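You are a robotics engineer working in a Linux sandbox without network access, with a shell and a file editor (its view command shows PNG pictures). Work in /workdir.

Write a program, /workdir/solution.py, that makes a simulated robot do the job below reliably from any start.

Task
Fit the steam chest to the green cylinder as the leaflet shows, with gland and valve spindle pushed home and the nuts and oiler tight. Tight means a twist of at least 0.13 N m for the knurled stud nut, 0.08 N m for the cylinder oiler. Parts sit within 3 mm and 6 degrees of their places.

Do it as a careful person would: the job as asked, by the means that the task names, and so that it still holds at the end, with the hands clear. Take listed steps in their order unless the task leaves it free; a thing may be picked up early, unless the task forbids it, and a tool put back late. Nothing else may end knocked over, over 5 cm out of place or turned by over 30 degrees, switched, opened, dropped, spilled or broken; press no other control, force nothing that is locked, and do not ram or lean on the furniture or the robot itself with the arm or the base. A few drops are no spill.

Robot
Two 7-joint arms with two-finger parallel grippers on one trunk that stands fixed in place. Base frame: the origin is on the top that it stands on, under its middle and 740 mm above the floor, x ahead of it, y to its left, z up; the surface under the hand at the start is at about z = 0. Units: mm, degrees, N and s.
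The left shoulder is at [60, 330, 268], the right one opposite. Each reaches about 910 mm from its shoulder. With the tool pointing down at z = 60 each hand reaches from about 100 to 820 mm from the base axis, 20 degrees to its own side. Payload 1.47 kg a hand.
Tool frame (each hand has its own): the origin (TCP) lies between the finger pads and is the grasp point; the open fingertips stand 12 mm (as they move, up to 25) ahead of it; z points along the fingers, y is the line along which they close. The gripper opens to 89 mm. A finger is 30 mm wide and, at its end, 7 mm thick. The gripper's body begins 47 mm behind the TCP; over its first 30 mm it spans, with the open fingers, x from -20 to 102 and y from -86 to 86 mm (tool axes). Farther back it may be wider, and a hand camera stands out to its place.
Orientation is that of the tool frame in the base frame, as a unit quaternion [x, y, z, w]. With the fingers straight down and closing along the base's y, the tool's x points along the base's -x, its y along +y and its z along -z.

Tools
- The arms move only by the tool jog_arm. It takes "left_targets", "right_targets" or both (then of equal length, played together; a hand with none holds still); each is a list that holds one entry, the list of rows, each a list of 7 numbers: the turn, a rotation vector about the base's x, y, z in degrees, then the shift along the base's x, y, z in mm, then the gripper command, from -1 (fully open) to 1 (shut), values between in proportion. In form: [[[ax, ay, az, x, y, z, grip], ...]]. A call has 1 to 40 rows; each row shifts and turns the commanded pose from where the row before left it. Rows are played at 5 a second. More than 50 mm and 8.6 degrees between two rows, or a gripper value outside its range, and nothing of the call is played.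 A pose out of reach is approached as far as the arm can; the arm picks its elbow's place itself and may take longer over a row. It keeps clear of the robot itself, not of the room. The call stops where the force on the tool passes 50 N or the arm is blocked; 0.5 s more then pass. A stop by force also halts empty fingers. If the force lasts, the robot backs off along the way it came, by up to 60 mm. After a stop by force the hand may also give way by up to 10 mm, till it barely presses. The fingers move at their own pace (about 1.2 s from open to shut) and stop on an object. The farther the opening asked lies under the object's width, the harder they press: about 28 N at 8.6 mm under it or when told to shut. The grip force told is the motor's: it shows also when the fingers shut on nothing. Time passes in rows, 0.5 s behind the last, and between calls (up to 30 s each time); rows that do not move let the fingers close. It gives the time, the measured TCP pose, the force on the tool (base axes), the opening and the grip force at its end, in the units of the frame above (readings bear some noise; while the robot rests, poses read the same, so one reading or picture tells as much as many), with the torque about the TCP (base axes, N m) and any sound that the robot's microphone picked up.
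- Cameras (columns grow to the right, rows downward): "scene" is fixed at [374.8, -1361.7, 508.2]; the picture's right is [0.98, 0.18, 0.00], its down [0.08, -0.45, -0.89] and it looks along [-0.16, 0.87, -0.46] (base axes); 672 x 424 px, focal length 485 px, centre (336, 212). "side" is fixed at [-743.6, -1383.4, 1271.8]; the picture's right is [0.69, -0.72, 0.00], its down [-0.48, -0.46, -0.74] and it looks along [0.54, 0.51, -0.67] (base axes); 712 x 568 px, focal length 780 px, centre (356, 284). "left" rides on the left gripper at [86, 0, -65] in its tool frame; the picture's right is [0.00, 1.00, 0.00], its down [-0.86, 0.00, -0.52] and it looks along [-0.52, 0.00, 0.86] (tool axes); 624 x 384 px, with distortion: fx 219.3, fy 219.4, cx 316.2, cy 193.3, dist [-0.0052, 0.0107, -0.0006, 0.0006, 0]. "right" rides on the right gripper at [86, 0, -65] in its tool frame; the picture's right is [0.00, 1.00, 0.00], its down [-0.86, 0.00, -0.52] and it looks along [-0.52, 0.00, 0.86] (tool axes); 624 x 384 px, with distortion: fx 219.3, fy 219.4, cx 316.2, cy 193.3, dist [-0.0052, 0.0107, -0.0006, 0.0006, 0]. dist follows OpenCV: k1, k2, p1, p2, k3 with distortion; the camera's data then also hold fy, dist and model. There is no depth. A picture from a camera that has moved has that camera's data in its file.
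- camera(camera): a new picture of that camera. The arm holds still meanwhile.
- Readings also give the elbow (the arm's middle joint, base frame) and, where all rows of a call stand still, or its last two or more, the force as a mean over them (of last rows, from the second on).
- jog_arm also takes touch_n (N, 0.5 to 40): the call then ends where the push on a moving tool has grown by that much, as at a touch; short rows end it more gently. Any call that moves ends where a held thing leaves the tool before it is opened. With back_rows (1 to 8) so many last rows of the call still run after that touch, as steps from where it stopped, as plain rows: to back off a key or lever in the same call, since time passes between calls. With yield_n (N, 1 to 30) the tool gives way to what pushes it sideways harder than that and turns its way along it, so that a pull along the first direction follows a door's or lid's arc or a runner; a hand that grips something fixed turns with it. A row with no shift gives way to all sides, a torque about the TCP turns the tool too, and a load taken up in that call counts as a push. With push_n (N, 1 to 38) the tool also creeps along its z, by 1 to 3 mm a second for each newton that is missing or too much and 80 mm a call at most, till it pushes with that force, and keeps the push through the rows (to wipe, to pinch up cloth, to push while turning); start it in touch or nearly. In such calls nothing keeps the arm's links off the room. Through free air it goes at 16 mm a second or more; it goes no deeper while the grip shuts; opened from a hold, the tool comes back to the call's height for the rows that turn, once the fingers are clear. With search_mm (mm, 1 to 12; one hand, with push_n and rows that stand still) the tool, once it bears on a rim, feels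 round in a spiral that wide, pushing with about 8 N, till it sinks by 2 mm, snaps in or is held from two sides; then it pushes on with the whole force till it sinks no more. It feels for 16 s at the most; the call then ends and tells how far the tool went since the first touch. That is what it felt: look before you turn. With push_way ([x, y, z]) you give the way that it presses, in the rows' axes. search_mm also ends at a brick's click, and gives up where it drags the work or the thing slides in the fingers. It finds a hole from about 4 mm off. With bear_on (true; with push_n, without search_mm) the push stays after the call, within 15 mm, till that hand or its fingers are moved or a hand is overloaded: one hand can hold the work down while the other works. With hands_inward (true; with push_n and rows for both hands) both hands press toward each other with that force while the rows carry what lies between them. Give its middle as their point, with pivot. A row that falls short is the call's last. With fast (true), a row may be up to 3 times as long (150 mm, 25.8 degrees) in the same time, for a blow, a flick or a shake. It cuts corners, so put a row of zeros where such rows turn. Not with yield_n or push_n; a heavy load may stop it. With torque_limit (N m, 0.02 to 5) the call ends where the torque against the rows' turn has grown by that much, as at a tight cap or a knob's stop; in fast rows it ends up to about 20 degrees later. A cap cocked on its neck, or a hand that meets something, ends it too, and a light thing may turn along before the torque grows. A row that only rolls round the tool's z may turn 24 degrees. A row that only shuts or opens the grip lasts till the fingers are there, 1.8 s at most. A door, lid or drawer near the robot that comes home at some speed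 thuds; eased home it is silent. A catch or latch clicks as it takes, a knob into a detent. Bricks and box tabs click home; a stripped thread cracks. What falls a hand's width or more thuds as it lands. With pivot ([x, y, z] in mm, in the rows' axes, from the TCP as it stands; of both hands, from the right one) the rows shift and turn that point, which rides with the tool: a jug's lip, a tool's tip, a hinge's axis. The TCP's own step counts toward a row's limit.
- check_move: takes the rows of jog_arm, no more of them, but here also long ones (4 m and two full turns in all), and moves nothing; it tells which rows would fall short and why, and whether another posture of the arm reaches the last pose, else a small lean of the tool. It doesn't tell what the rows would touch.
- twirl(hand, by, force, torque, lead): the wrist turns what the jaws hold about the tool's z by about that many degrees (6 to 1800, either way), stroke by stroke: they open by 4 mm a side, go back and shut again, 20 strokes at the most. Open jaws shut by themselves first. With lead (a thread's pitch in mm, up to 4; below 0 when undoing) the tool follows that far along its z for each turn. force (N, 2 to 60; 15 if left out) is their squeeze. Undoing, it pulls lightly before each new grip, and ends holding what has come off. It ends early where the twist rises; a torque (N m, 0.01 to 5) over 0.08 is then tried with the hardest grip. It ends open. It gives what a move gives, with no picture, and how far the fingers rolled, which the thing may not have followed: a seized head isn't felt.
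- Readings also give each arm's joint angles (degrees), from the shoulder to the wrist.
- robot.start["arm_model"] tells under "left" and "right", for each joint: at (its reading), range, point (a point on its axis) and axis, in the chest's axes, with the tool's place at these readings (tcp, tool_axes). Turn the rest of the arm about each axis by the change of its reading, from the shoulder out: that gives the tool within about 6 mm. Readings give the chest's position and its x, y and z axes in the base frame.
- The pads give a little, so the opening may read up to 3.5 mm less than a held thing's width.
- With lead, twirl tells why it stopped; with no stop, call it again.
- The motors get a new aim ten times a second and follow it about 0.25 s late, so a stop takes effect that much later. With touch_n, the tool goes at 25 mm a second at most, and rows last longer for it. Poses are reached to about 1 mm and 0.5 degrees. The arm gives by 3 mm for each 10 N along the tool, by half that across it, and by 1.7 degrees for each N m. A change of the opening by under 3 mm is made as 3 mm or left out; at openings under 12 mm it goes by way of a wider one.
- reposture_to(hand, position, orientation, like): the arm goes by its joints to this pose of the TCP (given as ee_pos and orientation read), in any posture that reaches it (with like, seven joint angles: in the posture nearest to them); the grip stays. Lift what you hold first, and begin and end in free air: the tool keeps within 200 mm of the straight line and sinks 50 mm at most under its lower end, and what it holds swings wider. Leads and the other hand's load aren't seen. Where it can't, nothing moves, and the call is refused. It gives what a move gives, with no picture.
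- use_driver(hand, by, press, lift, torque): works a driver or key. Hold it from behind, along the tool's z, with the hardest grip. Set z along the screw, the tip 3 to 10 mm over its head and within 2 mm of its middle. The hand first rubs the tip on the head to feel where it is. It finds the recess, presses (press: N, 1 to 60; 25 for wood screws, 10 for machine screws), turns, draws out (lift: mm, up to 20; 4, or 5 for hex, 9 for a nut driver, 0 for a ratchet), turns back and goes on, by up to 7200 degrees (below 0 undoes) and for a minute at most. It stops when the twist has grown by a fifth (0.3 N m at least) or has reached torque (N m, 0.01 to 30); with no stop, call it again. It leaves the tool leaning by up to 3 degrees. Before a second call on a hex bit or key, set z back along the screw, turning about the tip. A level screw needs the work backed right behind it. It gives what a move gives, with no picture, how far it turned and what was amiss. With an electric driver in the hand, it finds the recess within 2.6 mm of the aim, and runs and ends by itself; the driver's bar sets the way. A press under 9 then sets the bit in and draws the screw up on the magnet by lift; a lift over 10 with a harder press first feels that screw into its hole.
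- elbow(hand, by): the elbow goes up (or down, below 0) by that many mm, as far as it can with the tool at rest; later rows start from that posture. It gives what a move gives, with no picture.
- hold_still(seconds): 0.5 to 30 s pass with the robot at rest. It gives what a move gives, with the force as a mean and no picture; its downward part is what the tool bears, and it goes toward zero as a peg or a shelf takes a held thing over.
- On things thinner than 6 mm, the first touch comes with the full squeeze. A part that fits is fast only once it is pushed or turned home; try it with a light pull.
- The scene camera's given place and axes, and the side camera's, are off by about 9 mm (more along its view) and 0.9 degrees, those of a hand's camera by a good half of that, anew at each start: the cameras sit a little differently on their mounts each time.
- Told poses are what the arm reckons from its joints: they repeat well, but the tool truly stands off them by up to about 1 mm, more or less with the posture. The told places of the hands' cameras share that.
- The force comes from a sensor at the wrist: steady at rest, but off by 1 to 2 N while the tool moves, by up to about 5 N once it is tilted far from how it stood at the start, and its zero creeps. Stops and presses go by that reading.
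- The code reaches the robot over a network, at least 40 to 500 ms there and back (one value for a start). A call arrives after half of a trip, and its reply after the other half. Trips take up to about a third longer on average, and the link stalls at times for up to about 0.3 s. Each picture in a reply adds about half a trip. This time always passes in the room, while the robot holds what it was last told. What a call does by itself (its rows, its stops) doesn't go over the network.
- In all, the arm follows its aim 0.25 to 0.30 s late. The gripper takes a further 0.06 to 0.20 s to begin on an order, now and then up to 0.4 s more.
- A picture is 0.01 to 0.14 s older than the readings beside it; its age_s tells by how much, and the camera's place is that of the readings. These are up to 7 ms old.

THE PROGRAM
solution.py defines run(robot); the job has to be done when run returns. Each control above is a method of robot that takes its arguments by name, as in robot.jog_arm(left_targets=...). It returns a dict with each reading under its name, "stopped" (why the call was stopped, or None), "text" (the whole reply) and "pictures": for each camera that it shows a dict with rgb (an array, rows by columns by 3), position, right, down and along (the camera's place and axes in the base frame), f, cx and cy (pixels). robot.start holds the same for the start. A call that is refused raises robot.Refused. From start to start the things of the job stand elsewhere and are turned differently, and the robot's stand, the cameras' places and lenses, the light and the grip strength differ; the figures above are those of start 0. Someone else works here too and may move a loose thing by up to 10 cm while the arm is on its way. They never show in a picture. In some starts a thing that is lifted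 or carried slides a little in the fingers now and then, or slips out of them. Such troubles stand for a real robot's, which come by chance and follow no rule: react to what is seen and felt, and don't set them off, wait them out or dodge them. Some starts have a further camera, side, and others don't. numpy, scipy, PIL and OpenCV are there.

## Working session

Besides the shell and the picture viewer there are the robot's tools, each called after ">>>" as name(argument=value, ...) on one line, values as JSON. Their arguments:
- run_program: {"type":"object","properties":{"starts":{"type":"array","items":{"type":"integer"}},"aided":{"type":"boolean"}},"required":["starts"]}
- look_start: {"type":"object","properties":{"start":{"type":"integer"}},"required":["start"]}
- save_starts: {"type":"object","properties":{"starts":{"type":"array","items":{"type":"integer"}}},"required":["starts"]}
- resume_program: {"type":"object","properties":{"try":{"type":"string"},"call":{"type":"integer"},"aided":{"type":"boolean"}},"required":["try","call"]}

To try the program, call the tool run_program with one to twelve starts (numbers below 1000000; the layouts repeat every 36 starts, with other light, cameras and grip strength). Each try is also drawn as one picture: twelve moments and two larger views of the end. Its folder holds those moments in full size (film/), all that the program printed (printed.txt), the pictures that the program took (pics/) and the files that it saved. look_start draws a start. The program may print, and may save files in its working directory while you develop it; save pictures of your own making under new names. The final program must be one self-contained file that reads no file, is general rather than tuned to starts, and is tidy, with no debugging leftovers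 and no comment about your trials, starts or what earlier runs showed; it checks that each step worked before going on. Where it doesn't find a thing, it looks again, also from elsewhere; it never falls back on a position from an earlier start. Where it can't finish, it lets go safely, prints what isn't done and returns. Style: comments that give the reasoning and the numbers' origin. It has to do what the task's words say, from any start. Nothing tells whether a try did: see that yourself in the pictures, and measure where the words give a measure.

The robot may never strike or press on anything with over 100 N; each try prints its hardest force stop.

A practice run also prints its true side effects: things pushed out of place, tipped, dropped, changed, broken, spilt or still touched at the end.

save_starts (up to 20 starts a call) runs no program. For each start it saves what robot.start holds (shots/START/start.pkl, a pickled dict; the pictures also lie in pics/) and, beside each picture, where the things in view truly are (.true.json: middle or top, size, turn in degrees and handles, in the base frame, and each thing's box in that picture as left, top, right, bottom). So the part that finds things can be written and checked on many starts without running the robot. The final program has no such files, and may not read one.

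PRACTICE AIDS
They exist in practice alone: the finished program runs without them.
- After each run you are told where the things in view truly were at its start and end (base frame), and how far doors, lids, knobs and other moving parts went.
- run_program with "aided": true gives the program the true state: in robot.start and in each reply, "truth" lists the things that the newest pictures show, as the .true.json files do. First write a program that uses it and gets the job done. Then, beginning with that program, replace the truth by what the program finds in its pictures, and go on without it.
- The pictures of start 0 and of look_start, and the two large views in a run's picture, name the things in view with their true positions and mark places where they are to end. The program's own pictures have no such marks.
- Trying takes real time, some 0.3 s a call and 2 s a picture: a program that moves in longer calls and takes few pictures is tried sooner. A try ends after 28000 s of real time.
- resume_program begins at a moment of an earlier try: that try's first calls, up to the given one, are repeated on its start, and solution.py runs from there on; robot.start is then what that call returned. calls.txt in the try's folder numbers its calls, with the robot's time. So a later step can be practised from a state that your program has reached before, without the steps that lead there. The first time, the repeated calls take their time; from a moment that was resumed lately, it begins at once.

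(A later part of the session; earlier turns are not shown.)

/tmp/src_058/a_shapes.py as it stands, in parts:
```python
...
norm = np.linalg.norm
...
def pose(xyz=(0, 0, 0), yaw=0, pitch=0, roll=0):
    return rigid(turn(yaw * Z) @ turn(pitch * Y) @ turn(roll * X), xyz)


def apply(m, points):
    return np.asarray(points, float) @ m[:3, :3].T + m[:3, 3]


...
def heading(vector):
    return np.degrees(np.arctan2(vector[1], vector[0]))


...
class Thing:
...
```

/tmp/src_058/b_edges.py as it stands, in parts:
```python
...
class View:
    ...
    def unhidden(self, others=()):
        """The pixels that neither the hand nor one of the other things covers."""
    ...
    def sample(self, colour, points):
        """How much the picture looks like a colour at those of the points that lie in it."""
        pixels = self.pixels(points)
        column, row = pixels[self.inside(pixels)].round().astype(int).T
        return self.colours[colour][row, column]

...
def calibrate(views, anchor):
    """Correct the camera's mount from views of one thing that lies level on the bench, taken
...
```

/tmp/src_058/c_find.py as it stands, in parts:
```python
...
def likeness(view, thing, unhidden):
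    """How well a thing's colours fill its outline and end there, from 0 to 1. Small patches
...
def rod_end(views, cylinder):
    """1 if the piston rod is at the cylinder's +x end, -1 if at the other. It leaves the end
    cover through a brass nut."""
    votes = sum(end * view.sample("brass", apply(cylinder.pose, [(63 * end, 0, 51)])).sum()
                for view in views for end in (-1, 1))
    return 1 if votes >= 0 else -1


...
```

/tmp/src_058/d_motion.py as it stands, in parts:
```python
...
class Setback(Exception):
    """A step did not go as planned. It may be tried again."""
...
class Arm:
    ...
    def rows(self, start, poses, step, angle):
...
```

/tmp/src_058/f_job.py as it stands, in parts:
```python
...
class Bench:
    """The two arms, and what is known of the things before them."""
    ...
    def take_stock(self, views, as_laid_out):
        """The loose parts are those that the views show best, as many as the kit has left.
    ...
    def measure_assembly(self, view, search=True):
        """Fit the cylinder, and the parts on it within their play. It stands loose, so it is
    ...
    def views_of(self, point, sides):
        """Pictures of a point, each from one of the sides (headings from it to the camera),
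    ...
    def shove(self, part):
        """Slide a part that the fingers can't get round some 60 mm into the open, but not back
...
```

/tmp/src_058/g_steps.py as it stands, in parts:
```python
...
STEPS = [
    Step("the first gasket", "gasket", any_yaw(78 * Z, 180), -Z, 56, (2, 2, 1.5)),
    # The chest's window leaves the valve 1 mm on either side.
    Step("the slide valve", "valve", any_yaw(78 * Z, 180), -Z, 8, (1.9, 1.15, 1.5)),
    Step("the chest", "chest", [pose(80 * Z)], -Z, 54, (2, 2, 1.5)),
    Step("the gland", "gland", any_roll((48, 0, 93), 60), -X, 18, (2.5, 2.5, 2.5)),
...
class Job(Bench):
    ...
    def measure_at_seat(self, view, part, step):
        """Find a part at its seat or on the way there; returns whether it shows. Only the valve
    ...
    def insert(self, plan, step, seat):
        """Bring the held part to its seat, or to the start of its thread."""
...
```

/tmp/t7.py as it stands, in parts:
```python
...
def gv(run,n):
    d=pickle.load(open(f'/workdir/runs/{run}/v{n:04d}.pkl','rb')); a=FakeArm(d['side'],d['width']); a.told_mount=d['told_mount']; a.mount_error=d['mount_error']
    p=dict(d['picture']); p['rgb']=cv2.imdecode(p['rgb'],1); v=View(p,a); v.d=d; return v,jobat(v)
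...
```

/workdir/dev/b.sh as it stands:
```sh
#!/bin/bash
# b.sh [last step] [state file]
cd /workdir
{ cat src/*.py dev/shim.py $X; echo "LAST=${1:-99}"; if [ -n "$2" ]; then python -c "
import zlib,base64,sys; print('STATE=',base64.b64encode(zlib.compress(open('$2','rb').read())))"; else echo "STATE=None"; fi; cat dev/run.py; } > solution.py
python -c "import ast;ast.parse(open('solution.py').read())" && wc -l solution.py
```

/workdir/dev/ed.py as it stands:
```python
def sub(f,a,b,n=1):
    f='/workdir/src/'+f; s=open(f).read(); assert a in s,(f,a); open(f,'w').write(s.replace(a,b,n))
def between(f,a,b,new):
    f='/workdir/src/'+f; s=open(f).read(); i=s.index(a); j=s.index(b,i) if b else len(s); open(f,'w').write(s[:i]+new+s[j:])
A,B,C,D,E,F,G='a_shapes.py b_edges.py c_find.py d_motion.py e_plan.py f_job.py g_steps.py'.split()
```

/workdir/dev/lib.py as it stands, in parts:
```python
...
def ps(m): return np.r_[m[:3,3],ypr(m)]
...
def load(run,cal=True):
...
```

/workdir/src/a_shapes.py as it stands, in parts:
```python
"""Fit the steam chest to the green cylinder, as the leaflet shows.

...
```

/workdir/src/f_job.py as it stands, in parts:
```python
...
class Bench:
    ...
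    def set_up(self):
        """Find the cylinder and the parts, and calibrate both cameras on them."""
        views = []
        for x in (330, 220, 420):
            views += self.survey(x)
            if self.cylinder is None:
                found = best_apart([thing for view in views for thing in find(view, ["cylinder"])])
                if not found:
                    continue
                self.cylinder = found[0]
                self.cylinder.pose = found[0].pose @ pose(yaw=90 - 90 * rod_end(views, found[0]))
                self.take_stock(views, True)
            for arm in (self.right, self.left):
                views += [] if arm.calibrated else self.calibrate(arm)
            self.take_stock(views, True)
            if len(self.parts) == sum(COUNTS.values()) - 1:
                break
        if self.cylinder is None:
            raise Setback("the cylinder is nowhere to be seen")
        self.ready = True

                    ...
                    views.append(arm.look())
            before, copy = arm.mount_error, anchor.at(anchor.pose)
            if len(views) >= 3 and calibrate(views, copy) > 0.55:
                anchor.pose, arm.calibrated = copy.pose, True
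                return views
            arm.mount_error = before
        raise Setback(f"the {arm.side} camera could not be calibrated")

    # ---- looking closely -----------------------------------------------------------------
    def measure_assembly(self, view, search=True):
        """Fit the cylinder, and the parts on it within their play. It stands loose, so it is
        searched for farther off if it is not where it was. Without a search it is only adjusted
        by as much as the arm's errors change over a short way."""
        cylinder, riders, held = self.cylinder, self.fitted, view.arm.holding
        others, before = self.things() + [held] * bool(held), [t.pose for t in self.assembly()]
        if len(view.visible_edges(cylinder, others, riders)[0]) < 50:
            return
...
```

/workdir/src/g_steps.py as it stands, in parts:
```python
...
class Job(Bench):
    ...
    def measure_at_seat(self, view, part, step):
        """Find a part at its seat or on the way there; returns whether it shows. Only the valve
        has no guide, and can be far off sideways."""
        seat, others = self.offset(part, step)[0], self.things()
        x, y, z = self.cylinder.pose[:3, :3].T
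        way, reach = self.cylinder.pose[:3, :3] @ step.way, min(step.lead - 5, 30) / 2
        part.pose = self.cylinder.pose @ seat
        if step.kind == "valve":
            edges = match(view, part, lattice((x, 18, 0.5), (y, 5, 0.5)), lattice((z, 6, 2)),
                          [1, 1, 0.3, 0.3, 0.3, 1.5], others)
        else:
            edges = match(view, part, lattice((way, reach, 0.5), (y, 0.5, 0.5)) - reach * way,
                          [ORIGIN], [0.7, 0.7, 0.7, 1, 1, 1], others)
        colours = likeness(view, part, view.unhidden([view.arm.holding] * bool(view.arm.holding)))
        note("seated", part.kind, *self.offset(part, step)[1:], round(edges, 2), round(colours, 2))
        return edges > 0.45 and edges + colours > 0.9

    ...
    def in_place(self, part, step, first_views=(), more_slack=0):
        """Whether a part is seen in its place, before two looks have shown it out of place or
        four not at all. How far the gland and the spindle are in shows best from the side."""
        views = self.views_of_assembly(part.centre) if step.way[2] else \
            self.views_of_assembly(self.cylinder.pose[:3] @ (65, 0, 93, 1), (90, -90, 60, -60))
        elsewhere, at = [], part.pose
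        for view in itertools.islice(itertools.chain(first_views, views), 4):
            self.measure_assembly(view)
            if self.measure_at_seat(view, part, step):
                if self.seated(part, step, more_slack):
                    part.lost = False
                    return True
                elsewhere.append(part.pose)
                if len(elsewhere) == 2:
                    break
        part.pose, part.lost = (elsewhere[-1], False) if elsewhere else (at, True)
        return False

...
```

View /workdir/runs/059_start1043/film.png

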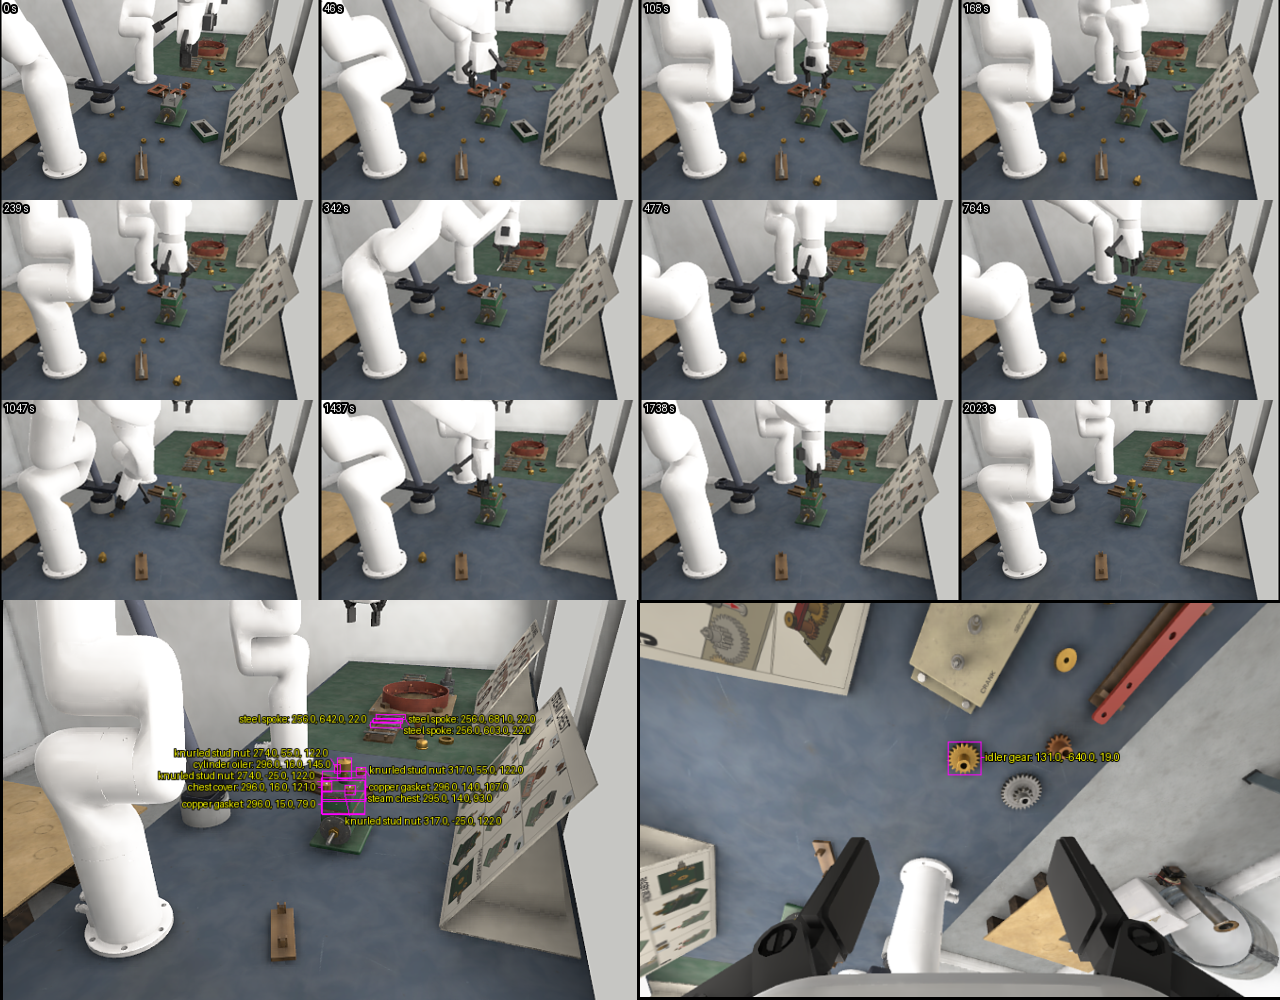

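```bash
cd /workdir; sed -n '/^def rod_end/,/^def map_the_rest/p' src/c_find.py; for s in 1010 1030; do awk '/===== 12 the oiler/{f=1} f' runs/059_start$s/log.txt | grep "=====\|# " | cut -c1-200 | sed -n '8,26p'; echo; done
```

```text
def rod_end(views, cylinder):
    """1 if the piston rod is at the cylinder's +x end, -1 if at the other. It leaves the end
    cover through a brass nut."""
    votes = sum(end * view.sample("brass", apply(cylinder.pose, [(63 * end, 0, 51)])).sum()
                for view in views for end in (-1, 1))
    return 1 if votes >= 0 else -1


def bore_end(view, chest, others=()):
    """1 if the view shows the chest's bore at its +x end, -1 if at the other, 0 if it can't
    tell. The bore is a grey patch, 12.4 mm wide, in one of the two green end faces."""
    eye = apply(inv(chest.pose), view.camera[:3, 3])
    end = int(np.sign(eye[0]))
    middle = np.array([end * PLATE[0], 0, 13])
    bore, beside = (apply(chest.pose, [middle + (0, y, z) for y in ys for z in (-2, 0, 2)])
                    for ys in ((-3, 0, 3), (-16, -13, 13, 16)))
    height = 12.4 * end * unit(eye - middle)[0] * scale(view, chest)
    if height < 4 or not view.shows(np.vstack([bore, beside]),
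                                    [other for other in others if other is not chest]).all():
        return 0
    bore, beside = view.sample("green", bore).mean(), view.sample("green", beside).mean()
    return 0 if beside < 0.8 else end if bore < 0.4 else -end if bore > 0.9 else 0


def map_the_rest(views, things):
   # assembly [ 296.08 -186.33    0.32  -90.54   -0.02    0.02] 0.76 335
   # seated spindle [ 1.75  0.6  -0.38] 0.19051016073773908 0.62 0.24
   # assembly [ 295.02 -185.73   -0.39  -90.06   -0.01   -0.01] 0.76 383
   # seated spindle [-0.51  0.52 -0.2 ] 0.4584031463237524 0.64 0.17
   # assembly [ 294.56 -185.86    0.29  -90.07    0.     -0.01] 0.81 381
   # seated spindle [ 1.42  0.04 -0.35] 0.18422134310731436 0.48 0.24
   # assembly [ 294.83 -185.87    0.51  -90.04   -0.03    0.02] 0.83 304
   # seated spindle [ 0.53 -1.33 -0.36] 0.808651728420055 0.47 0.22
===== 12 the valve spindle cpu 94 real 2532
   # assembly [ 294.54 -185.69    0.19  -89.93    0.01   -0.02] 0.88 397
   # make_out spindle None
   # assembly [ 295.2  -185.43   -0.51  -89.83    0.07    0.01] 0.84 323
   # make_out spindle None
   # SETBACK the spindle is not where it was
===== 12 the valve spindle cpu 107 real 2583
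   # assembly [ 295.38 -185.88   -0.05  -90.21    0.02   -0.01] 0.78 460
   # make_out spindle (array([ 295.27, -248.  ,   90.5 ,  -92.82,   -2.5 ,   -0.  ]), array([0.81, 0.11, 1.  ]), True)
   # assembly [ 295.26 -185.94    0.02  -90.28    0.01    0.  ] 0.74 412
   # make_out spindle None

   # seated oiler [-0.38  0.4   0.17] 0.546865142353106 0.75 0.93
   # assembly [ 297.31 -287.12    0.61  -89.8     0.01    0.04] 0.84 300
   # seated spindle [ 0.78  0.09 -0.29] 0.48470911475223166 0.57 0.24
   # assembly [ 296.46 -286.24   -0.2   -90.12    0.02   -0.04] 0.8 336
   # seated spindle [-0.53  1.03 -0.35] 0.2824354644287814 0.79 0.18
===== 12 the valve spindle cpu 95 real 2858
   # slide spindle -1.7 [-0.1  -0.2  -0.1  -0.01 -0.01 -0.01]
   # eased -1.3 [ 0.1   0.2  -0.2  -0.03  0.02 -0.01]
   # assembly [ 296.59 -286.26    0.05  -90.13    0.      0.03] 0.82 382
   # seated spindle [0.1  0.44 0.22] 0.06703887299875701 0.42 0.39
   # assembly [ 297.49 -286.65    0.41  -89.81    0.01    0.04] 0.85 305
   # seated spindle [-0.21  0.53 -0.15] 0.48379198559209957 0.55 0.24
   # assembly [ 296.47 -286.06   -0.32  -90.14    0.04   -0.02] 0.81 332
   # seated spindle [-0.58  0.87 -0.42] 0.40236189187031296 0.59 0.2
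   # assembly [ 296.46 -286.51    0.54  -90.02    0.01    0.02] 0.81 299
   # seated spindle [-0.68 -0.26 -0.42] 0.3980388425219787 0.53 0.23
   # SETBACK the spindle is not in its place
===== 12 the valve spindle cpu 97 real 2890
   # assembly [ 297.08 -286.35   -0.02  -90.26    0.01   -0.01] 0.78 434
```

```bash
cd /workdir; grep -n "def cylinder_shape" -A32 src/a_shapes.py | head -60; grep -n "    def sample" -A16 src/b_edges.py; cat > /tmp/b5.py <<'E'
import sys; sys.path.insert(0,'/workdir/dev')
from lib import *
def setup_views(run):
    V,A=load(run); L=open(f'/workdir/runs/{run}/log.txt').read()
    f=sorted(glob.glob(f'/workdir/runs/{run}/s0[12]_*.pkl'))[0]; st=pickle.load(open(f,'rb'))
    return [v for v in V if v.n<=60][:18],st
if __name__=='__main__':
  for d in sorted(glob.glob('/workdir/runs/05[789]_*')):
    run=d.split('/')[-1]; V,st=setup_views(run); c=Thing('cylinder',st['cyl'])
    row=[[float(v.sample("brass", apply(c.pose, [(63 * end, 0, 51)])).sum()) for end in (1,-1)] for v in V]
    print(run,round(ps(c.pose)[3]),' '.join('%d%d'%(round(a*9),round(b*9)) for a,b in row))
E
python /tmp/b5.py
```

```text
239:def cylinder_shape():
240-    s = Shape()
241-    s.box("green", (-60, 60), (-50, 50), (0, 8))
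242-    s.lathe("green", 45 * Z, X, [(-52, 32), (52, 32)], outlined=False)
243-    for end in (-1, 1):
244-        s.lathe(None, 45 * Z, X, [(52 * end, 30), (57 * end, 30)], outlined=False)
245-    s.lathe("brass", 45 * Z, X, [(57, 8), (69, 8)], outlined=False)
246-    s.lathe("steel", 45 * Z, X, [(69, 4), (100, 4)])
247-    s.box("green", (-49, 49), (-30, 30), (45, 77))
248-    s.box("steel", (-49, 49), (-30, 30), (77, 78))
249-    s.rectangle((0, 0, 78), 49, 30, corner=4)
250-    for x, half in ((-11, 1.55), (0, 3.2), (11, 1.55)):      # the steam ports
251-        s.rectangle((x, 0, 78), half, 10, spacing=3)
252-    for stud in STUDS:
253-        s.lathe(None, stud, Z, [(78, 2.45), (STUD_TOP - 2, 2.5)], sides=8)
254-        s.circle(stud + STUD_TOP * Z, Z, 1.5)
255-    return s
256-
257-
258-def plate_edges(s, z):
259-    s.rectangle((0, 0, z), *PLATE, corner=5)
260-    for stud in STUDS:
261-        s.circle(stud + z * Z, -Z, 3.2, 12)
262-
263-
264-def gasket_shape():
265-    s = Shape()
266-    s.frame("copper", PLATE, (32, 15), (0, 2))
267-    plate_edges(s, 2)
268-    s.rectangle((0, 0, 2), 32.1, 15.15, sense=-1)
269-    s.thickness = 2
270-    return s
271-
146:    def sample(self, colour, points):
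147-        """How much the picture looks like a colour at those of the points that lie in it."""
148-        pixels = self.pixels(points)
149-        column, row = pixels[self.inside(pixels)].round().astype(int).T
150-        return self.colours[colour][row, column]
151-
152-    def pixels_and_normals(self, at, points, ways):
153-        pixels = self.pixels(apply(at, points))
154-        along = unit(self.pixels(apply(at, points + 0.1 * ways)) - pixels)
155-        return pixels, along[:, ::-1] * (1, -1)
156-
157-    def edges_near(self, pixels, normals, reach):
158-        """The offset of the clearest edge within reach along each normal, or NaN."""
159-        step = 0.25
160-        offsets = np.arange(-reach - 0.5, reach + 0.6, step)
161-        probe = pixels[:, None] + offsets[:, None] * normals[:, None]
162-        values = np.stack([map_coordinates(c, (probe[..., 1], probe[..., 0]), order=3,
057_start2 -90 00 00 90 90 00 00 90 00 00 90 70 90 00
057_start22 -91 00 00 00 90 90 00 00 00 00 00 00 00 00 00
057_start24 -90 00 00 00 00 90 90 90 90 90 00 00 00 00 00
057_start25 -90 00 00 00 90 90 00 90 90 00 00 00 00 00 00
057_start29 -90 00 00 00 90 90 00 00 00 00 00 90 00 90 00
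057_start33 -90 00 00 00 90 90 00 00 90 00 00 90 90 90 00
057_start34 -89 00 00 00 90 90 00 00 00 00 00 00 00 00 00
057_start35 -90 00 00 00 40 00 00 90 90 00 00 90 00 90 00
058_start18 -90 00 00 00 90 00 00 60 00 00 90 00 90 00
058_start2 -90 00 00 90 90 00 00 90 00 00 90 30 90 00
058_start21 -90 00 00 90 90 00 90 90 00 00 90 00 90 00
058_start22 -90 00 00 00 90 90 00 90 90 00 00 00 00 00 00 00 00 90
058_start23 -90 00 00 00 90 00 00 90 90 00 00 90 00 90 00
058_start25 -90 00 00 00 90 90 00 90 90 00 00 00 00 00 00
058_start27 -90 00 00 90 90 00 20 90 00 00 90 90 90 00
058_start28 -90 00 00 90 90 00 00 90 00 00 90 90 90 00
058_start31 -90 00 00 50 90 00 00 90 00 00 90 90 00 00
058_start32 -90 00 00 00 30 00 00 00 00 00 00 90 90 90 00
058_start6 -90 00 00 00 90 90 00 40 90 00 00 90 90 90 00
058_start9 -91 00 00 00 10 00 00 00 00 00 00 90 00 00 00
059_start1010 -90 00 00 90 90 00 90 90 00 00 90 90 90 00 00 90
059_start1030 -90 00 00 00 90 90 00 90 90 00 00 00 00 00 00 00
059_start1033 -90 00 00 00 90 90 00 90 90 00 00 00 00 00 00 00
059_start1043 90 00 00 00 09 00 00 09 00 00 09 09 09 00 00 09
```

```bash
cd /workdir; grep -n "^def likeness" -A22 src/*.py | cut -d- -f3-; grep -n "    def unhidden" -A14 src/b_edges.py | cut -d- -f2-;  grep -n "^def spindle_shape" -A16 src/a_shapes.py | cut -d- -f2-; cat /tmp/t7.py | head -20; for s in 1010 1030 1033 1043; do grep -B3 "seated spindle" runs/059_start$s/log.txt | grep camera | awk '{printf "%s ",$1}'; echo; done
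```

```text
src/c_find.py:55:def likeness(view, thing, unhidden):
    """How well a thing's colours fill its outline and end there, from 0 to 1. Small patches
    count for more than their area, as it is they that tell one end from the other."""
    canvas, shows, cutout = silhouette(view, thing, unhidden, 6)
    total, weights = 0.0, 1e-6
    for number, colour in enumerate(COLOURS[1:], 2):
        mine = shows & (canvas == number)
        if mine.any():
            seen, area = view.colours[colour][cutout], mine.sum()
            spilt = seen[shows & (canvas == 0)].sum() * (colour == KEY_COLOUR.get(thing.kind))
            total += np.sqrt(area) * seen[mine].sum() / (area + spilt)
            weights += np.sqrt(area)
    return float(total / weights)


def share_in_sight(view, thing, others):
    return view.shows(apply(thing.pose, thing.shape.skin[::3]), others).mean()


def on_our_mat(view, thing, unhidden):
    """The other kits on the bench and the leaflet's drawings have the same colours, but
    they are not surrounded by the blue mat."""
    canvas, shows, cutout = silhouette(view, thing, unhidden, 25)
114:    def unhidden(self, others=()):
        """The pixels that neither the hand nor one of the other things covers."""
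        canvas = np.zeros(self.rgb.shape[:2], np.uint8)
        self.paint(self.hand, canvas, ink=1)
        canvas = cv2.dilate(canvas, np.ones((13, 9)))   # so near, 1 mm of error is 4 pixels
        for thing in others:
            if apply(inv(self.camera), thing.centre)[2] > 0:
                self.paint(thing, canvas, ink=1)
        return canvas == 0

    def shows(self, points, others=()):
        """Which points are in the picture, and behind neither the hand nor another thing."""
        shows = self.inside(self.pixels(points))
        for other, grow in [(self.hand, 1.0)] + [(other, 0.3) for other in others]:
            back = inv(other.pose)
314:def spindle_shape():
    """The origin is on the axis, where the rod meets the head."""
    s = Shape()
    s.lathe("steel", ORIGIN, X, [(-103, 0.6), (-97, 2.8), (0, 2.8)], sides=8)
    head = [(0, 5.9), (1.4, 7.4), (23.6, 7.4), (25, 5.9)]
    s.lathe("steel", ORIGIN, X, head[:3])
    s.lathe(None, ORIGIN, X, head[2:])          # the end face mirrors the room
    for x, radius in head:
        s.circle(x * X, X, radius, 20)
    s.circle(-103 * X, X, 0.6, 8)
    return s


def cover_shape():
    s = Shape()
    s.box("green", (-PLATE[0], PLATE[0]), (-PLATE[1], PLATE[1]), (0, 8))
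    s.lathe("green", ORIGIN, Z, [(8, 10), (16, 10)], outlined=False)
import sys; sys.path.insert(0,'/workdir/dev')
from lib import *
def gv(run,n):
    d=pickle.load(open(f'/workdir/runs/{run}/v{n:04d}.pkl','rb')); a=FakeArm(d['side'],d['width']); a.told_mount=d['told_mount']; a.mount_error=d['mount_error']
    p=dict(d['picture']); p['rgb']=cv2.imdecode(p['rgb'],1); v=View(p,a); v.d=d; return v,jobat(v)
if __name__=='__main__':
  ims=[]
  for run,n in (('050_start3',229),('050_start3',232),('044_start1',206),('045_start12',165),('045_start0',236),('045_start41',196),('045_start8',169),('044_start41',254)):
    v,j=gv(run,n); g=v.arm.holding or [t for t in j.parts if t.kind=='gland'][0]
    if not v.arm.holding:
        j.measure_assembly(v); row=[]
        for r in range(-30,30,6):
            g.pose=j.cylinder.pose@STEPS[3].seats[0]@pose(roll=r); x,y,z=j.cylinder.pose[:3,:3].T
            v.scan(g,lattice((x,3,.5),(y,1,.5)),[ORIGIN],j.things()); fit_edges([v],{g:[.7,.7,.7,3,1,1]},j.things(),reaches=(2,1.5)); row.append((v.support(g,j.things()),g.pose))
        print(run,n,np.array([r[0] for r in row])); g.pose=max(row,key=lambda r:r[0])[1]
    c=v.pixels(g.centre).astype(int); box=np.clip(np.r_[c-35,c+35],0,np.r_[v.size,v.size]); ims.append(overlay(v,[g],k=5,box=box,others=j.things(),txt=run+str(n)))
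  grid(ims,4)
205 459 462 465 469 
213 487 490 502 505 508 511 658 661 664 667 
208 471 474 477 480 
209 513 525 528 531 534 627 
```

```bash
cd /workdir; cat > /tmp/b6.py <<'E'
import sys; sys.path.insert(0,'/tmp')
from t7 import *
G=Bench.shove.__globals__; rows=[]; G['note']=lambda *a:rows.append(a)
for run,ns in (('059_start1010',(205,459,462,465,469)),('059_start1030',(213,487,490,502,505,508,511)),('059_start1033',(208,471,474,477,480)),('059_start1043',(209,513,525,528,531,534))):
  for n in ns:
    v,j=gv(run,n); p=[t for t in j.parts+j.fitted if t.kind=='spindle'][0]
    j.measure_assembly(v); j.measure_at_seat(v,p,STEPS[4]); a=rows[-1]
    tr=[t for t in v.d['truth'] if t['name']=='valve spindle']; ch=[t for t in v.d['truth'] if t['name']=='steam chest']
    print(run,n,a[2],a[4],a[5],'masked %.2f'%likeness(v,p,v.unhidden([t for t in j.fitted[2:] if t is not p])), tr and ch and norm(np.subtract(tr[0]['centre'],ch[0]['centre'])[:2]).round(1))
E
python /tmp/b6.py
```

```text
059_start1010 205 [ 0.55 -0.36 -0.59] 0.61 0.34 masked 0.65 23.0
059_start1010 459 [ 1.75  0.6  -0.38] 0.62 0.24 masked 0.60 25.0
059_start1010 462 [-0.51  0.52 -0.2 ] 0.64 0.17 masked 0.71 25.0
059_start1010 465 [ 1.42  0.04 -0.35] 0.48 0.24 masked 0.53 25.0
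059_start1010 469 [ 0.53 -1.33 -0.36] 0.47 0.22 masked 0.49 25.0
059_start1030 213 [-0.38 -0.44  0.16] 0.68 0.34 masked 0.61 23.0
059_start1030 487 [ 0.78  0.09 -0.29] 0.57 0.24 masked 0.58 24.0
059_start1030 490 [-0.53  1.03 -0.35] 0.79 0.18 masked 0.75 24.0
059_start1030 502 [0.1  0.44 0.22] 0.42 0.39 masked 0.72 22.0
059_start1030 505 [-0.21  0.53 -0.15] 0.55 0.24 masked 0.57 22.0
059_start1030 508 [-0.58  0.87 -0.42] 0.59 0.2 masked 0.76 22.0
059_start1030 511 [-0.68 -0.26 -0.42] 0.53 0.23 masked 0.49 22.0
059_start1033 208 [-0.2   0.54 -0.01] 0.59 0.32 masked 0.64 23.0
059_start1033 471 [ 0.84  0.86 -0.41] 0.53 0.24 masked 0.56 24.0
059_start1033 474 [-1.05  0.82 -0.32] 0.66 0.17 masked 0.69 24.0
059_start1033 477 [ 0.11 -0.06 -0.14] 0.4 0.21 masked 0.44 24.0
059_start1033 480 [-0.49  0.27 -0.22] 0.55 0.2 masked 0.50 24.0
059_start1043 209 [-0.06  0.31 -0.16] 0.62 0.3 masked 0.54 23.0
059_start1043 513 [-0.66  0.8  -0.34] 0.74 0.23 masked 0.51 24.0
059_start1043 525 [0.14 0.71 0.22] 0.47 0.38 masked 0.72 23.0
059_start1043 528 [-0.18  0.7  -0.78] 0.61 0.25 masked 0.52 23.0
059_start1043 531 [-0.06  1.15 -0.28] 0.48 0.19 masked 0.45 23.0
059_start1043 534 [-0.59  0.79 -0.19] 0.63 0.18 masked 0.74 23.0
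```

```bash
cd /workdir; python - <<'E'
import sys; sys.path.insert(0,'/workdir/dev')
from ed import *
between(C,'def rod_end','def bore_end','''def rod_end(views, cylinder):
    """1 if the piston rod is at the cylinder's +x end, -1 if at the other, 0 if the views can't
    tell. It leaves the end cover through a brass nut; each view of that counts for up to 1."""
    nut = np.array(list(itertools.product((60, 63, 66), (-5, 0, 5), (47, 51))))
    votes = sum(end * view.sample("brass", apply(cylinder.pose, nut * (end, 1, 1))).sum() / len(nut)
                for view in views for end in (-1, 1))
    return int(np.sign(votes)) if abs(votes) > 0.8 else 0


''')
sub(F,'''                self.cylinder.pose = found[0].pose @ pose(yaw=90 - 90 * rod_end(views, found[0]))
''','''                self.cylinder.pose = found[0].pose @ pose(yaw=180 * (rod_end(views, found[0]) < 0))
''')
sub(F,'''                views += [] if arm.calibrated else self.calibrate(arm)
            self.take_stock(views, True)
''','''                views += [] if arm.calibrated else self.calibrate(arm)
            self.find_rod(views)
            self.take_stock(views, True)
''')
sub(F,'''    # ---- looking closely ---''','''    def find_rod(self, views):
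        """The chest's bore has to face the way of the piston rod, which is the cylinder's +x."""
        cylinder = self.cylinder
        more = self.views_of(cylinder.centre, heading(cylinder.pose[:, 0]) + np.arange(0, 360, 60))
        while not (end := rod_end(views, cylinder)):
            view = next(more, None)
            if view is None:
                raise Setback("the piston rod is not to be seen")
            views.append(view)
        cylinder.pose = cylinder.pose @ pose(yaw=90 - 90 * end)

    # ---- looking closely ---''')
sub(G,'''        colours = likeness(view, part, view.unhidden([view.arm.holding] * bool(view.arm.holding)))
''','''        hiding = [view.arm.holding] * bool(view.arm.holding) \\
            + self.fitted[2:] * (step.kind == "spindle")
        colours = likeness(view, part, view.unhidden(hiding))
''')
sub(G,'''        part.pose, part.lost = (elsewhere[-1], False) if elsewhere else (at, True)
''','''        shut_in = step.kind == "spindle" and len(self.fitted) > 5
        part.pose, part.lost = (elsewhere[-1], False) if elsewhere else (at, not shut_in)
''')
E
cat > /tmp/b7.py <<'E'
import sys; sys.path.insert(0,'/tmp')
from b5 import *
nut = np.array(list(itertools.product((60, 63, 66), (-5, 0, 5), (47, 51))))
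for d in sorted(glob.glob('/workdir/runs/05[79]_*')):
    run=d.split('/')[-1]; V,st=setup_views(run); c=Thing('cylinder',st['cyl'])
    print(run,' '.join('%d%d'%tuple(round(9*v.sample("brass", apply(c.pose, nut*(e,1,1))).sum()/18) for e in (1,-1)) for v in V),rod_end(V,c))
E
python /tmp/b7.py; cat runs/059_*/log.txt | grep "# seated" | grep -v spindle | awk '{k=$3; e=$(NF-1); c=$NF; s[k]=s[k] sprintf(" %.2f+%.2f",e,c)} END{for(k in s) print k,s[k]}'
```

```text
057_start2 00 00 50 80 00 30 60 00 00 90 50 60 00 1
057_start22 00 00 00 90 90 00 00 00 00 00 00 00 00 00 1
057_start24 00 00 00 00 90 80 80 50 40 00 00 00 00 00 1
057_start25 00 00 00 90 90 00 90 80 10 00 00 00 00 00 1
057_start29 00 00 00 80 80 00 30 30 00 00 70 00 80 00 1
057_start33 00 00 00 90 80 00 00 80 00 00 90 60 80 00 1
057_start34 00 00 00 90 90 00 00 00 00 00 00 00 00 00 1
057_start35 00 00 00 70 00 00 40 90 00 00 70 00 60 00 1
059_start1010 00 00 60 90 00 70 90 00 00 90 30 80 00 00 90 1
059_start1030 00 00 00 90 90 00 90 90 20 00 00 00 00 00 00 1
059_start1033 00 00 00 90 90 00 90 90 00 00 00 00 00 00 00 1
059_start1043 00 00 00 09 00 03 09 00 00 09 06 09 00 00 09 -1
gland  0.96+0.50 0.59+0.61 0.64+0.61 0.59+0.70
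chest  0.96+0.62 0.97+0.66 0.98+0.66 0.98+0.63
oiler  0.91+0.70 0.75+0.93 0.89+0.85 0.89+0.77
nut  1.00+0.79 1.00+0.86 0.98+0.79 1.00+0.87 1.00+0.76 1.00+0.86 1.00+0.67 1.00+0.87 0.98+0.71 1.00+0.85 1.00+0.81 1.00+0.85 0.98+0.82 0.98+0.85 1.00+0.74 0.98+0.81
gasket  1.00+0.94 0.99+0.89 1.00+0.95 0.98+0.89 1.00+0.95 0.98+0.90 1.00+0.93 0.94+0.88
cover  0.89+0.91 0.86+0.77 0.72+0.91 0.90+0.90
valve  0.85+0.84 0.76+0.82 0.80+0.88 1.00+0.60 0.92+0.88 1.00+0.59 0.91+0.89 0.86+0.85
```

```bash
cd /workdir; for s in 1010 1030 1033 1043; do echo $s; awk '/===== 12 the valve/{exit} /=====/{printf "\n%s %s:",$2,$4} /# slide/{printf " %s",$4} /# eased/{printf " e%s",$3} / twirl /{n=split($0,a,"by.: "); split(a[2],b,","); printf " t%s%s",b[1],(index($0,"rose")?"!":"")} /# grasp/{printf " G"}' runs/059_start$s/log.txt | tr '\n' ';'; echo; done; awk '/===== 9 nut 2/{f=1} /===== 10/{exit} f' runs/059_start1033/log.txt | grep twirl | cut -c1-330
```

```text
1010
;1 first: G 49.7 34.4 9.3;2 slide: G 0.2;3 chest: G 49.6 29.5 0.1;4 gland: G 10.0 -0.7 e-0.8;5 valve: G -1.3 e-0.7;6 second: G 22.1 2.4;7 cover: G 20.7 -0.2;8 1: G 13.4 5.1 t1200 t1200 t1200! t45! t45!;9 2: G G 12.6 5.1 t1200 t1200 t1200! t45 t45!;10 3: G 12.5 4.6 t1200 t1200 t1200! t45 t45!;11 4: G 5.5 t1200 t1200 t1200! t45! t45!;12 oiler: G G 3.4 t1200 t1200! t45! t45!
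1030
;1 first: G 50.8 35.2 9.0;2 slide: G 2.2 0.1;3 chest: G 49.7 33.4 0.1;4 gland: G 0.6 e-0.2;5 valve: G 91.8 -2.1 e-1.8;6 second: G 24.3 7.4 3.3;7 cover: G 23.3 9.7 1.3;8 1: G G 13.0 5.0 t1200 t1200 t1200! t45! t45!;9 2: G 14.6 13.3 5.2 t1200 t1200 t1200! t45 t45!;10 3: G 13.2 4.8 t1200 t1200 t1200! t45! t45 t1200! t45 t45! t1200! t45 t45!;11 4: G 13.2 4.9 t1200 t1200 t1200! t45! t45!;12 oiler: G G 7.4 3.1 t1200 t1200! t45! t45!
1033
;1 first: G 50.7 8.8;2 slide: G 0.2;3 chest: G 50.0 32.5 8.3 0.0;4 gland: G 10.6 0.2 e0.2;5 valve: G 0.9 e0.9;6 second: G 5.4;7 cover: G 0.4;8 1: G G 5.6 t1200 t1200 t1200! t45 t45!;9 2: G 12.6 4.9 t1200 t1200 t1200! t45 t45! t1200! t45 t45 t1200! t45 t45! t1200! t45 t45!;10 3: G 5.4 t1200 t1200 t1200! t45! t45!;11 4: G 5.4 t1200 t1200 t1200! t45! t45!;12 oiler: G G 6.3 2.9 t1200! t45! t45!
1043
;1 first: G 35.2 10.6;2 slide: G 0.3;3 chest: G 32.9 -0.2;4 gland: G 14.2 2.3 2.2 e2.1;5 valve: G 1.1 e1.3;6 second: G 14.5 8.4;7 cover: G 21.6 4.6 -0.4;8 1: G 13.7 5.5 t1200 t1200 t1200! t45 t45!;9 2: G 14.2 6.1 t1200 t1200 t1200! t45! t45!;10 3: G G 13.1 5.3 t1200 t1200 t1200! t45 t45!;11 4: G G 13.8 5.4 t1200 t1200 t1200! t45! t45!;12 oiler: G G G 4.1 t1200! t45! t45!
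330 884s twirl r  {'by': 1200, 'force': 20, 'torque': 0.14, 'lead': 0.8} [ 275.3 -243.8  145.   -10.4   -0.8    0.2] e [-0.6  0.9 -4.1] F [-0.2, 0.7, -0.2] T [-0.11, -0.04, -0.03] w 27.8 J7 175.4 el 434  ['fingers rolled: 1110.0', 'strokes: 7']
332 945s twirl r  {'by': 1200, 'force': 20, 'torque': 0.14, 'lead': 0.8} [ 275.3 -244.7  141.7  -10.9    0.1    0.4] e [-0.6  0.  -3.3] F [-0.2, 0.5, -0.4] T [-0.08, -0.05, -0.02] w 27.8 J7 175.3 el 428  ['fingers rolled: 900.0', 'strokes: 6']
334 970s twirl r  {'by': 1200, 'force': 20, 'torque': 0.14, 'lead': 0.8} [ 274.9 -244.4  145.2   94.2    0.3   -0.2] e [-1.   0.3  0.5] F [0.2, 0.6, -0.6] T [-0.12, 0.01, -0.01] w 27.8 J7 86.9 el 487 the twist at the wrist rose to the torque asked for ['fingers rolled: 110.0', 'strokes: 3']
335 984s twirl r  {'by': 45, 'force': 20, 'torque': 0.19, 'lead': 0.8} [ 274.7 -244.7  144.9   49.5    0.3   -0.1] e [-0.2 -0.3 -0.3] F [0.0, 0.7, -0.3] T [-0.14, -0.01, -0.02] w 26.6 J7 125.8 el 471  ['fingers rolled: 45.0', 'strokes: 2']
337 999s twirl r  {'by': 45, 'force': 20, 'torque': 0.15, 'lead': 0.8} [ 275.2 -244.3  144.3   28.6    0.     0.1] e [-0.7  0.4 -0.6] F [-0.1, 0.6, -0.5] T [-0.11, -0.04, -0.01] w 28.1 J7 143.7 el 462 the twist at the wrist rose to the torque asked for ['fingers rolled: 15.0', 'strokes: 2']
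338 1011s twirl r  {'by': 1200, 'force': 20, 'torque': 0.14, 'lead': 0.8} [ 275.3 -244.3  144.1   27.1    0.     0.1] e [ 0.1  0.  -0.2] F [-0.1, 0.4, -0.4] T [-0.09, -0.03, -0.02] w 28.1 J7 145.0 el 462 the twist at the wrist rose to the torque asked for ['fingers rolled: 1.0', 'strokes: 2']
339 1030s twirl r  {'by': 45, 'force': 20, 'torque': 0.19, 'lead': 0.8} [ 275.1 -243.9  143.9   62.4    0.3   -0. ] e [-0.2  0.4 -0.2] F [-0.1, 0.6, -0.6] T [-0.11, -0.04, -0.02] w 26.6 J7 115.5 el 480  ['fingers rolled: 45.0', 'strokes: 2']
341 1047s twirl r  {'by': 45, 'force': 20, 'torque': 0.15, 'lead': 0.8} [ 274.7 -244.6  143.9   48.3    0.1   -0. ] e [-1.2  0.1 -0.8] F [0.1, 0.5, -0.6] T [-0.1, -0.01, -0.01] w 27.8 J7 127.6 el 473  ['fingers rolled: 45.0', 'strokes: 2']
343 1060s twirl r  {'by': 1200, 'force': 20, 'torque': 0.14, 'lead': 0.8} [ 275.3 -244.4  144.7   44.4    0.     0.1] e [-0.6  0.3  0. ] F [0.1, 0.5, -0.6] T [-0.1, -0.01, -0.02] w 27.8 J7 130.9 el 472 the twist at the wrist rose to the torque asked for ['fingers rolled: 1.0', 'strokes: 2']
344 1068s twirl r  {'by': 45, 'force': 20, 'torque': 0.19, 'lead': 0.8} [ 275.7 -244.7  144.5   -0.3    0.1   -0.1] e [ 0.4 -0.3 -0.2] F [0.0, 0.7, -0.6] T [-0.14, -0.02, -0.02] w 27.8 J7 170.2 el 452  ['fingers rolled: 45.0', 'strokes: 1']
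345 1089s twirl r  {'by': 45, 'force': 20, 'torque': 0.15, 'lead': 0.8} [ 275.8 -244.3  144.7   24.6    0.3   -0.1] e [0.1 0.4 0.2] F [-0.1, 0.5, -0.5] T [-0.1, -0.03, -0.02] w 26.6 J7 149.2 el 466 the twist at the wrist rose to the torque asked for ['fingers rolled: 27.0', 'strokes: 2']
346 1101s twirl r  {'by': 1200, 'force': 20, 'torque': 0.14, 'lead': 0.8} [ 275.9 -244.1  144.5   23.1    0.3   -0.1] e [ 0.1  0.2 -0.2] F [0.1, 0.5, -0.4] T [-0.1, 0.0, -0.01] w 28.1 J7 150.6 el 465 the twist at the wrist rose to the torque asked for ['fingers rolled: 0.0', 'strokes: 2']
347 1122s twirl r  {'by': 45, 'force': 20, 'torque': 0.19, 'lead': 0.8} [ 275.5 -243.9  144.2   36.3    0.4   -0.5] e [-0.4  0.2 -0.3] F [0.3, 0.6, -0.5] T [-0.12, 0.02, -0.01] w 27.8 J7 139.7 el 471 it turns too hard, or the strokes slip, at about 0.17 N m ['fingers rolled: 30.0', 'strokes: 3']
349 1136s twirl r  {'by': 45, 'force': 20, 'torque': 0.15, 'lead': 0.8} [ 274.9 -244.5  144.9   22.    -0.    -0.1] e [-1.   0.2  0.2] F [0.3, 0.5, -0.9] T [-0.1, 0.02, -0.02] w 26.6 J7 151.5 el 465 the twist at the wrist rose to the torque asked for ['fingers rolled: 12.0', 'strokes: 2']
```

```bash
cd /workdir; rm -rf /tmp/src_060; cp -r src /tmp/src_060; dev/b.sh; cat > dev/S <<'E'
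#!/bin/bash
# one line for each run: steps and setbacks
for d in /workdir/runs/$1_*; do echo -n "$(basename $d): "; grep "=====\|SETBACK\|Error" $d/log.txt | cut -c1-110 | awk '/=====/{k=$2; t=$NF} !/=====/{sub(/ *# SETBACK/,""); printf "[%s @%s]%s; ",k,t,$0}'; tail -2 $d/printed.txt | tr '\n' ' '; echo; done
E
chmod +x dev/S
```

```text
2623 solution.py
```

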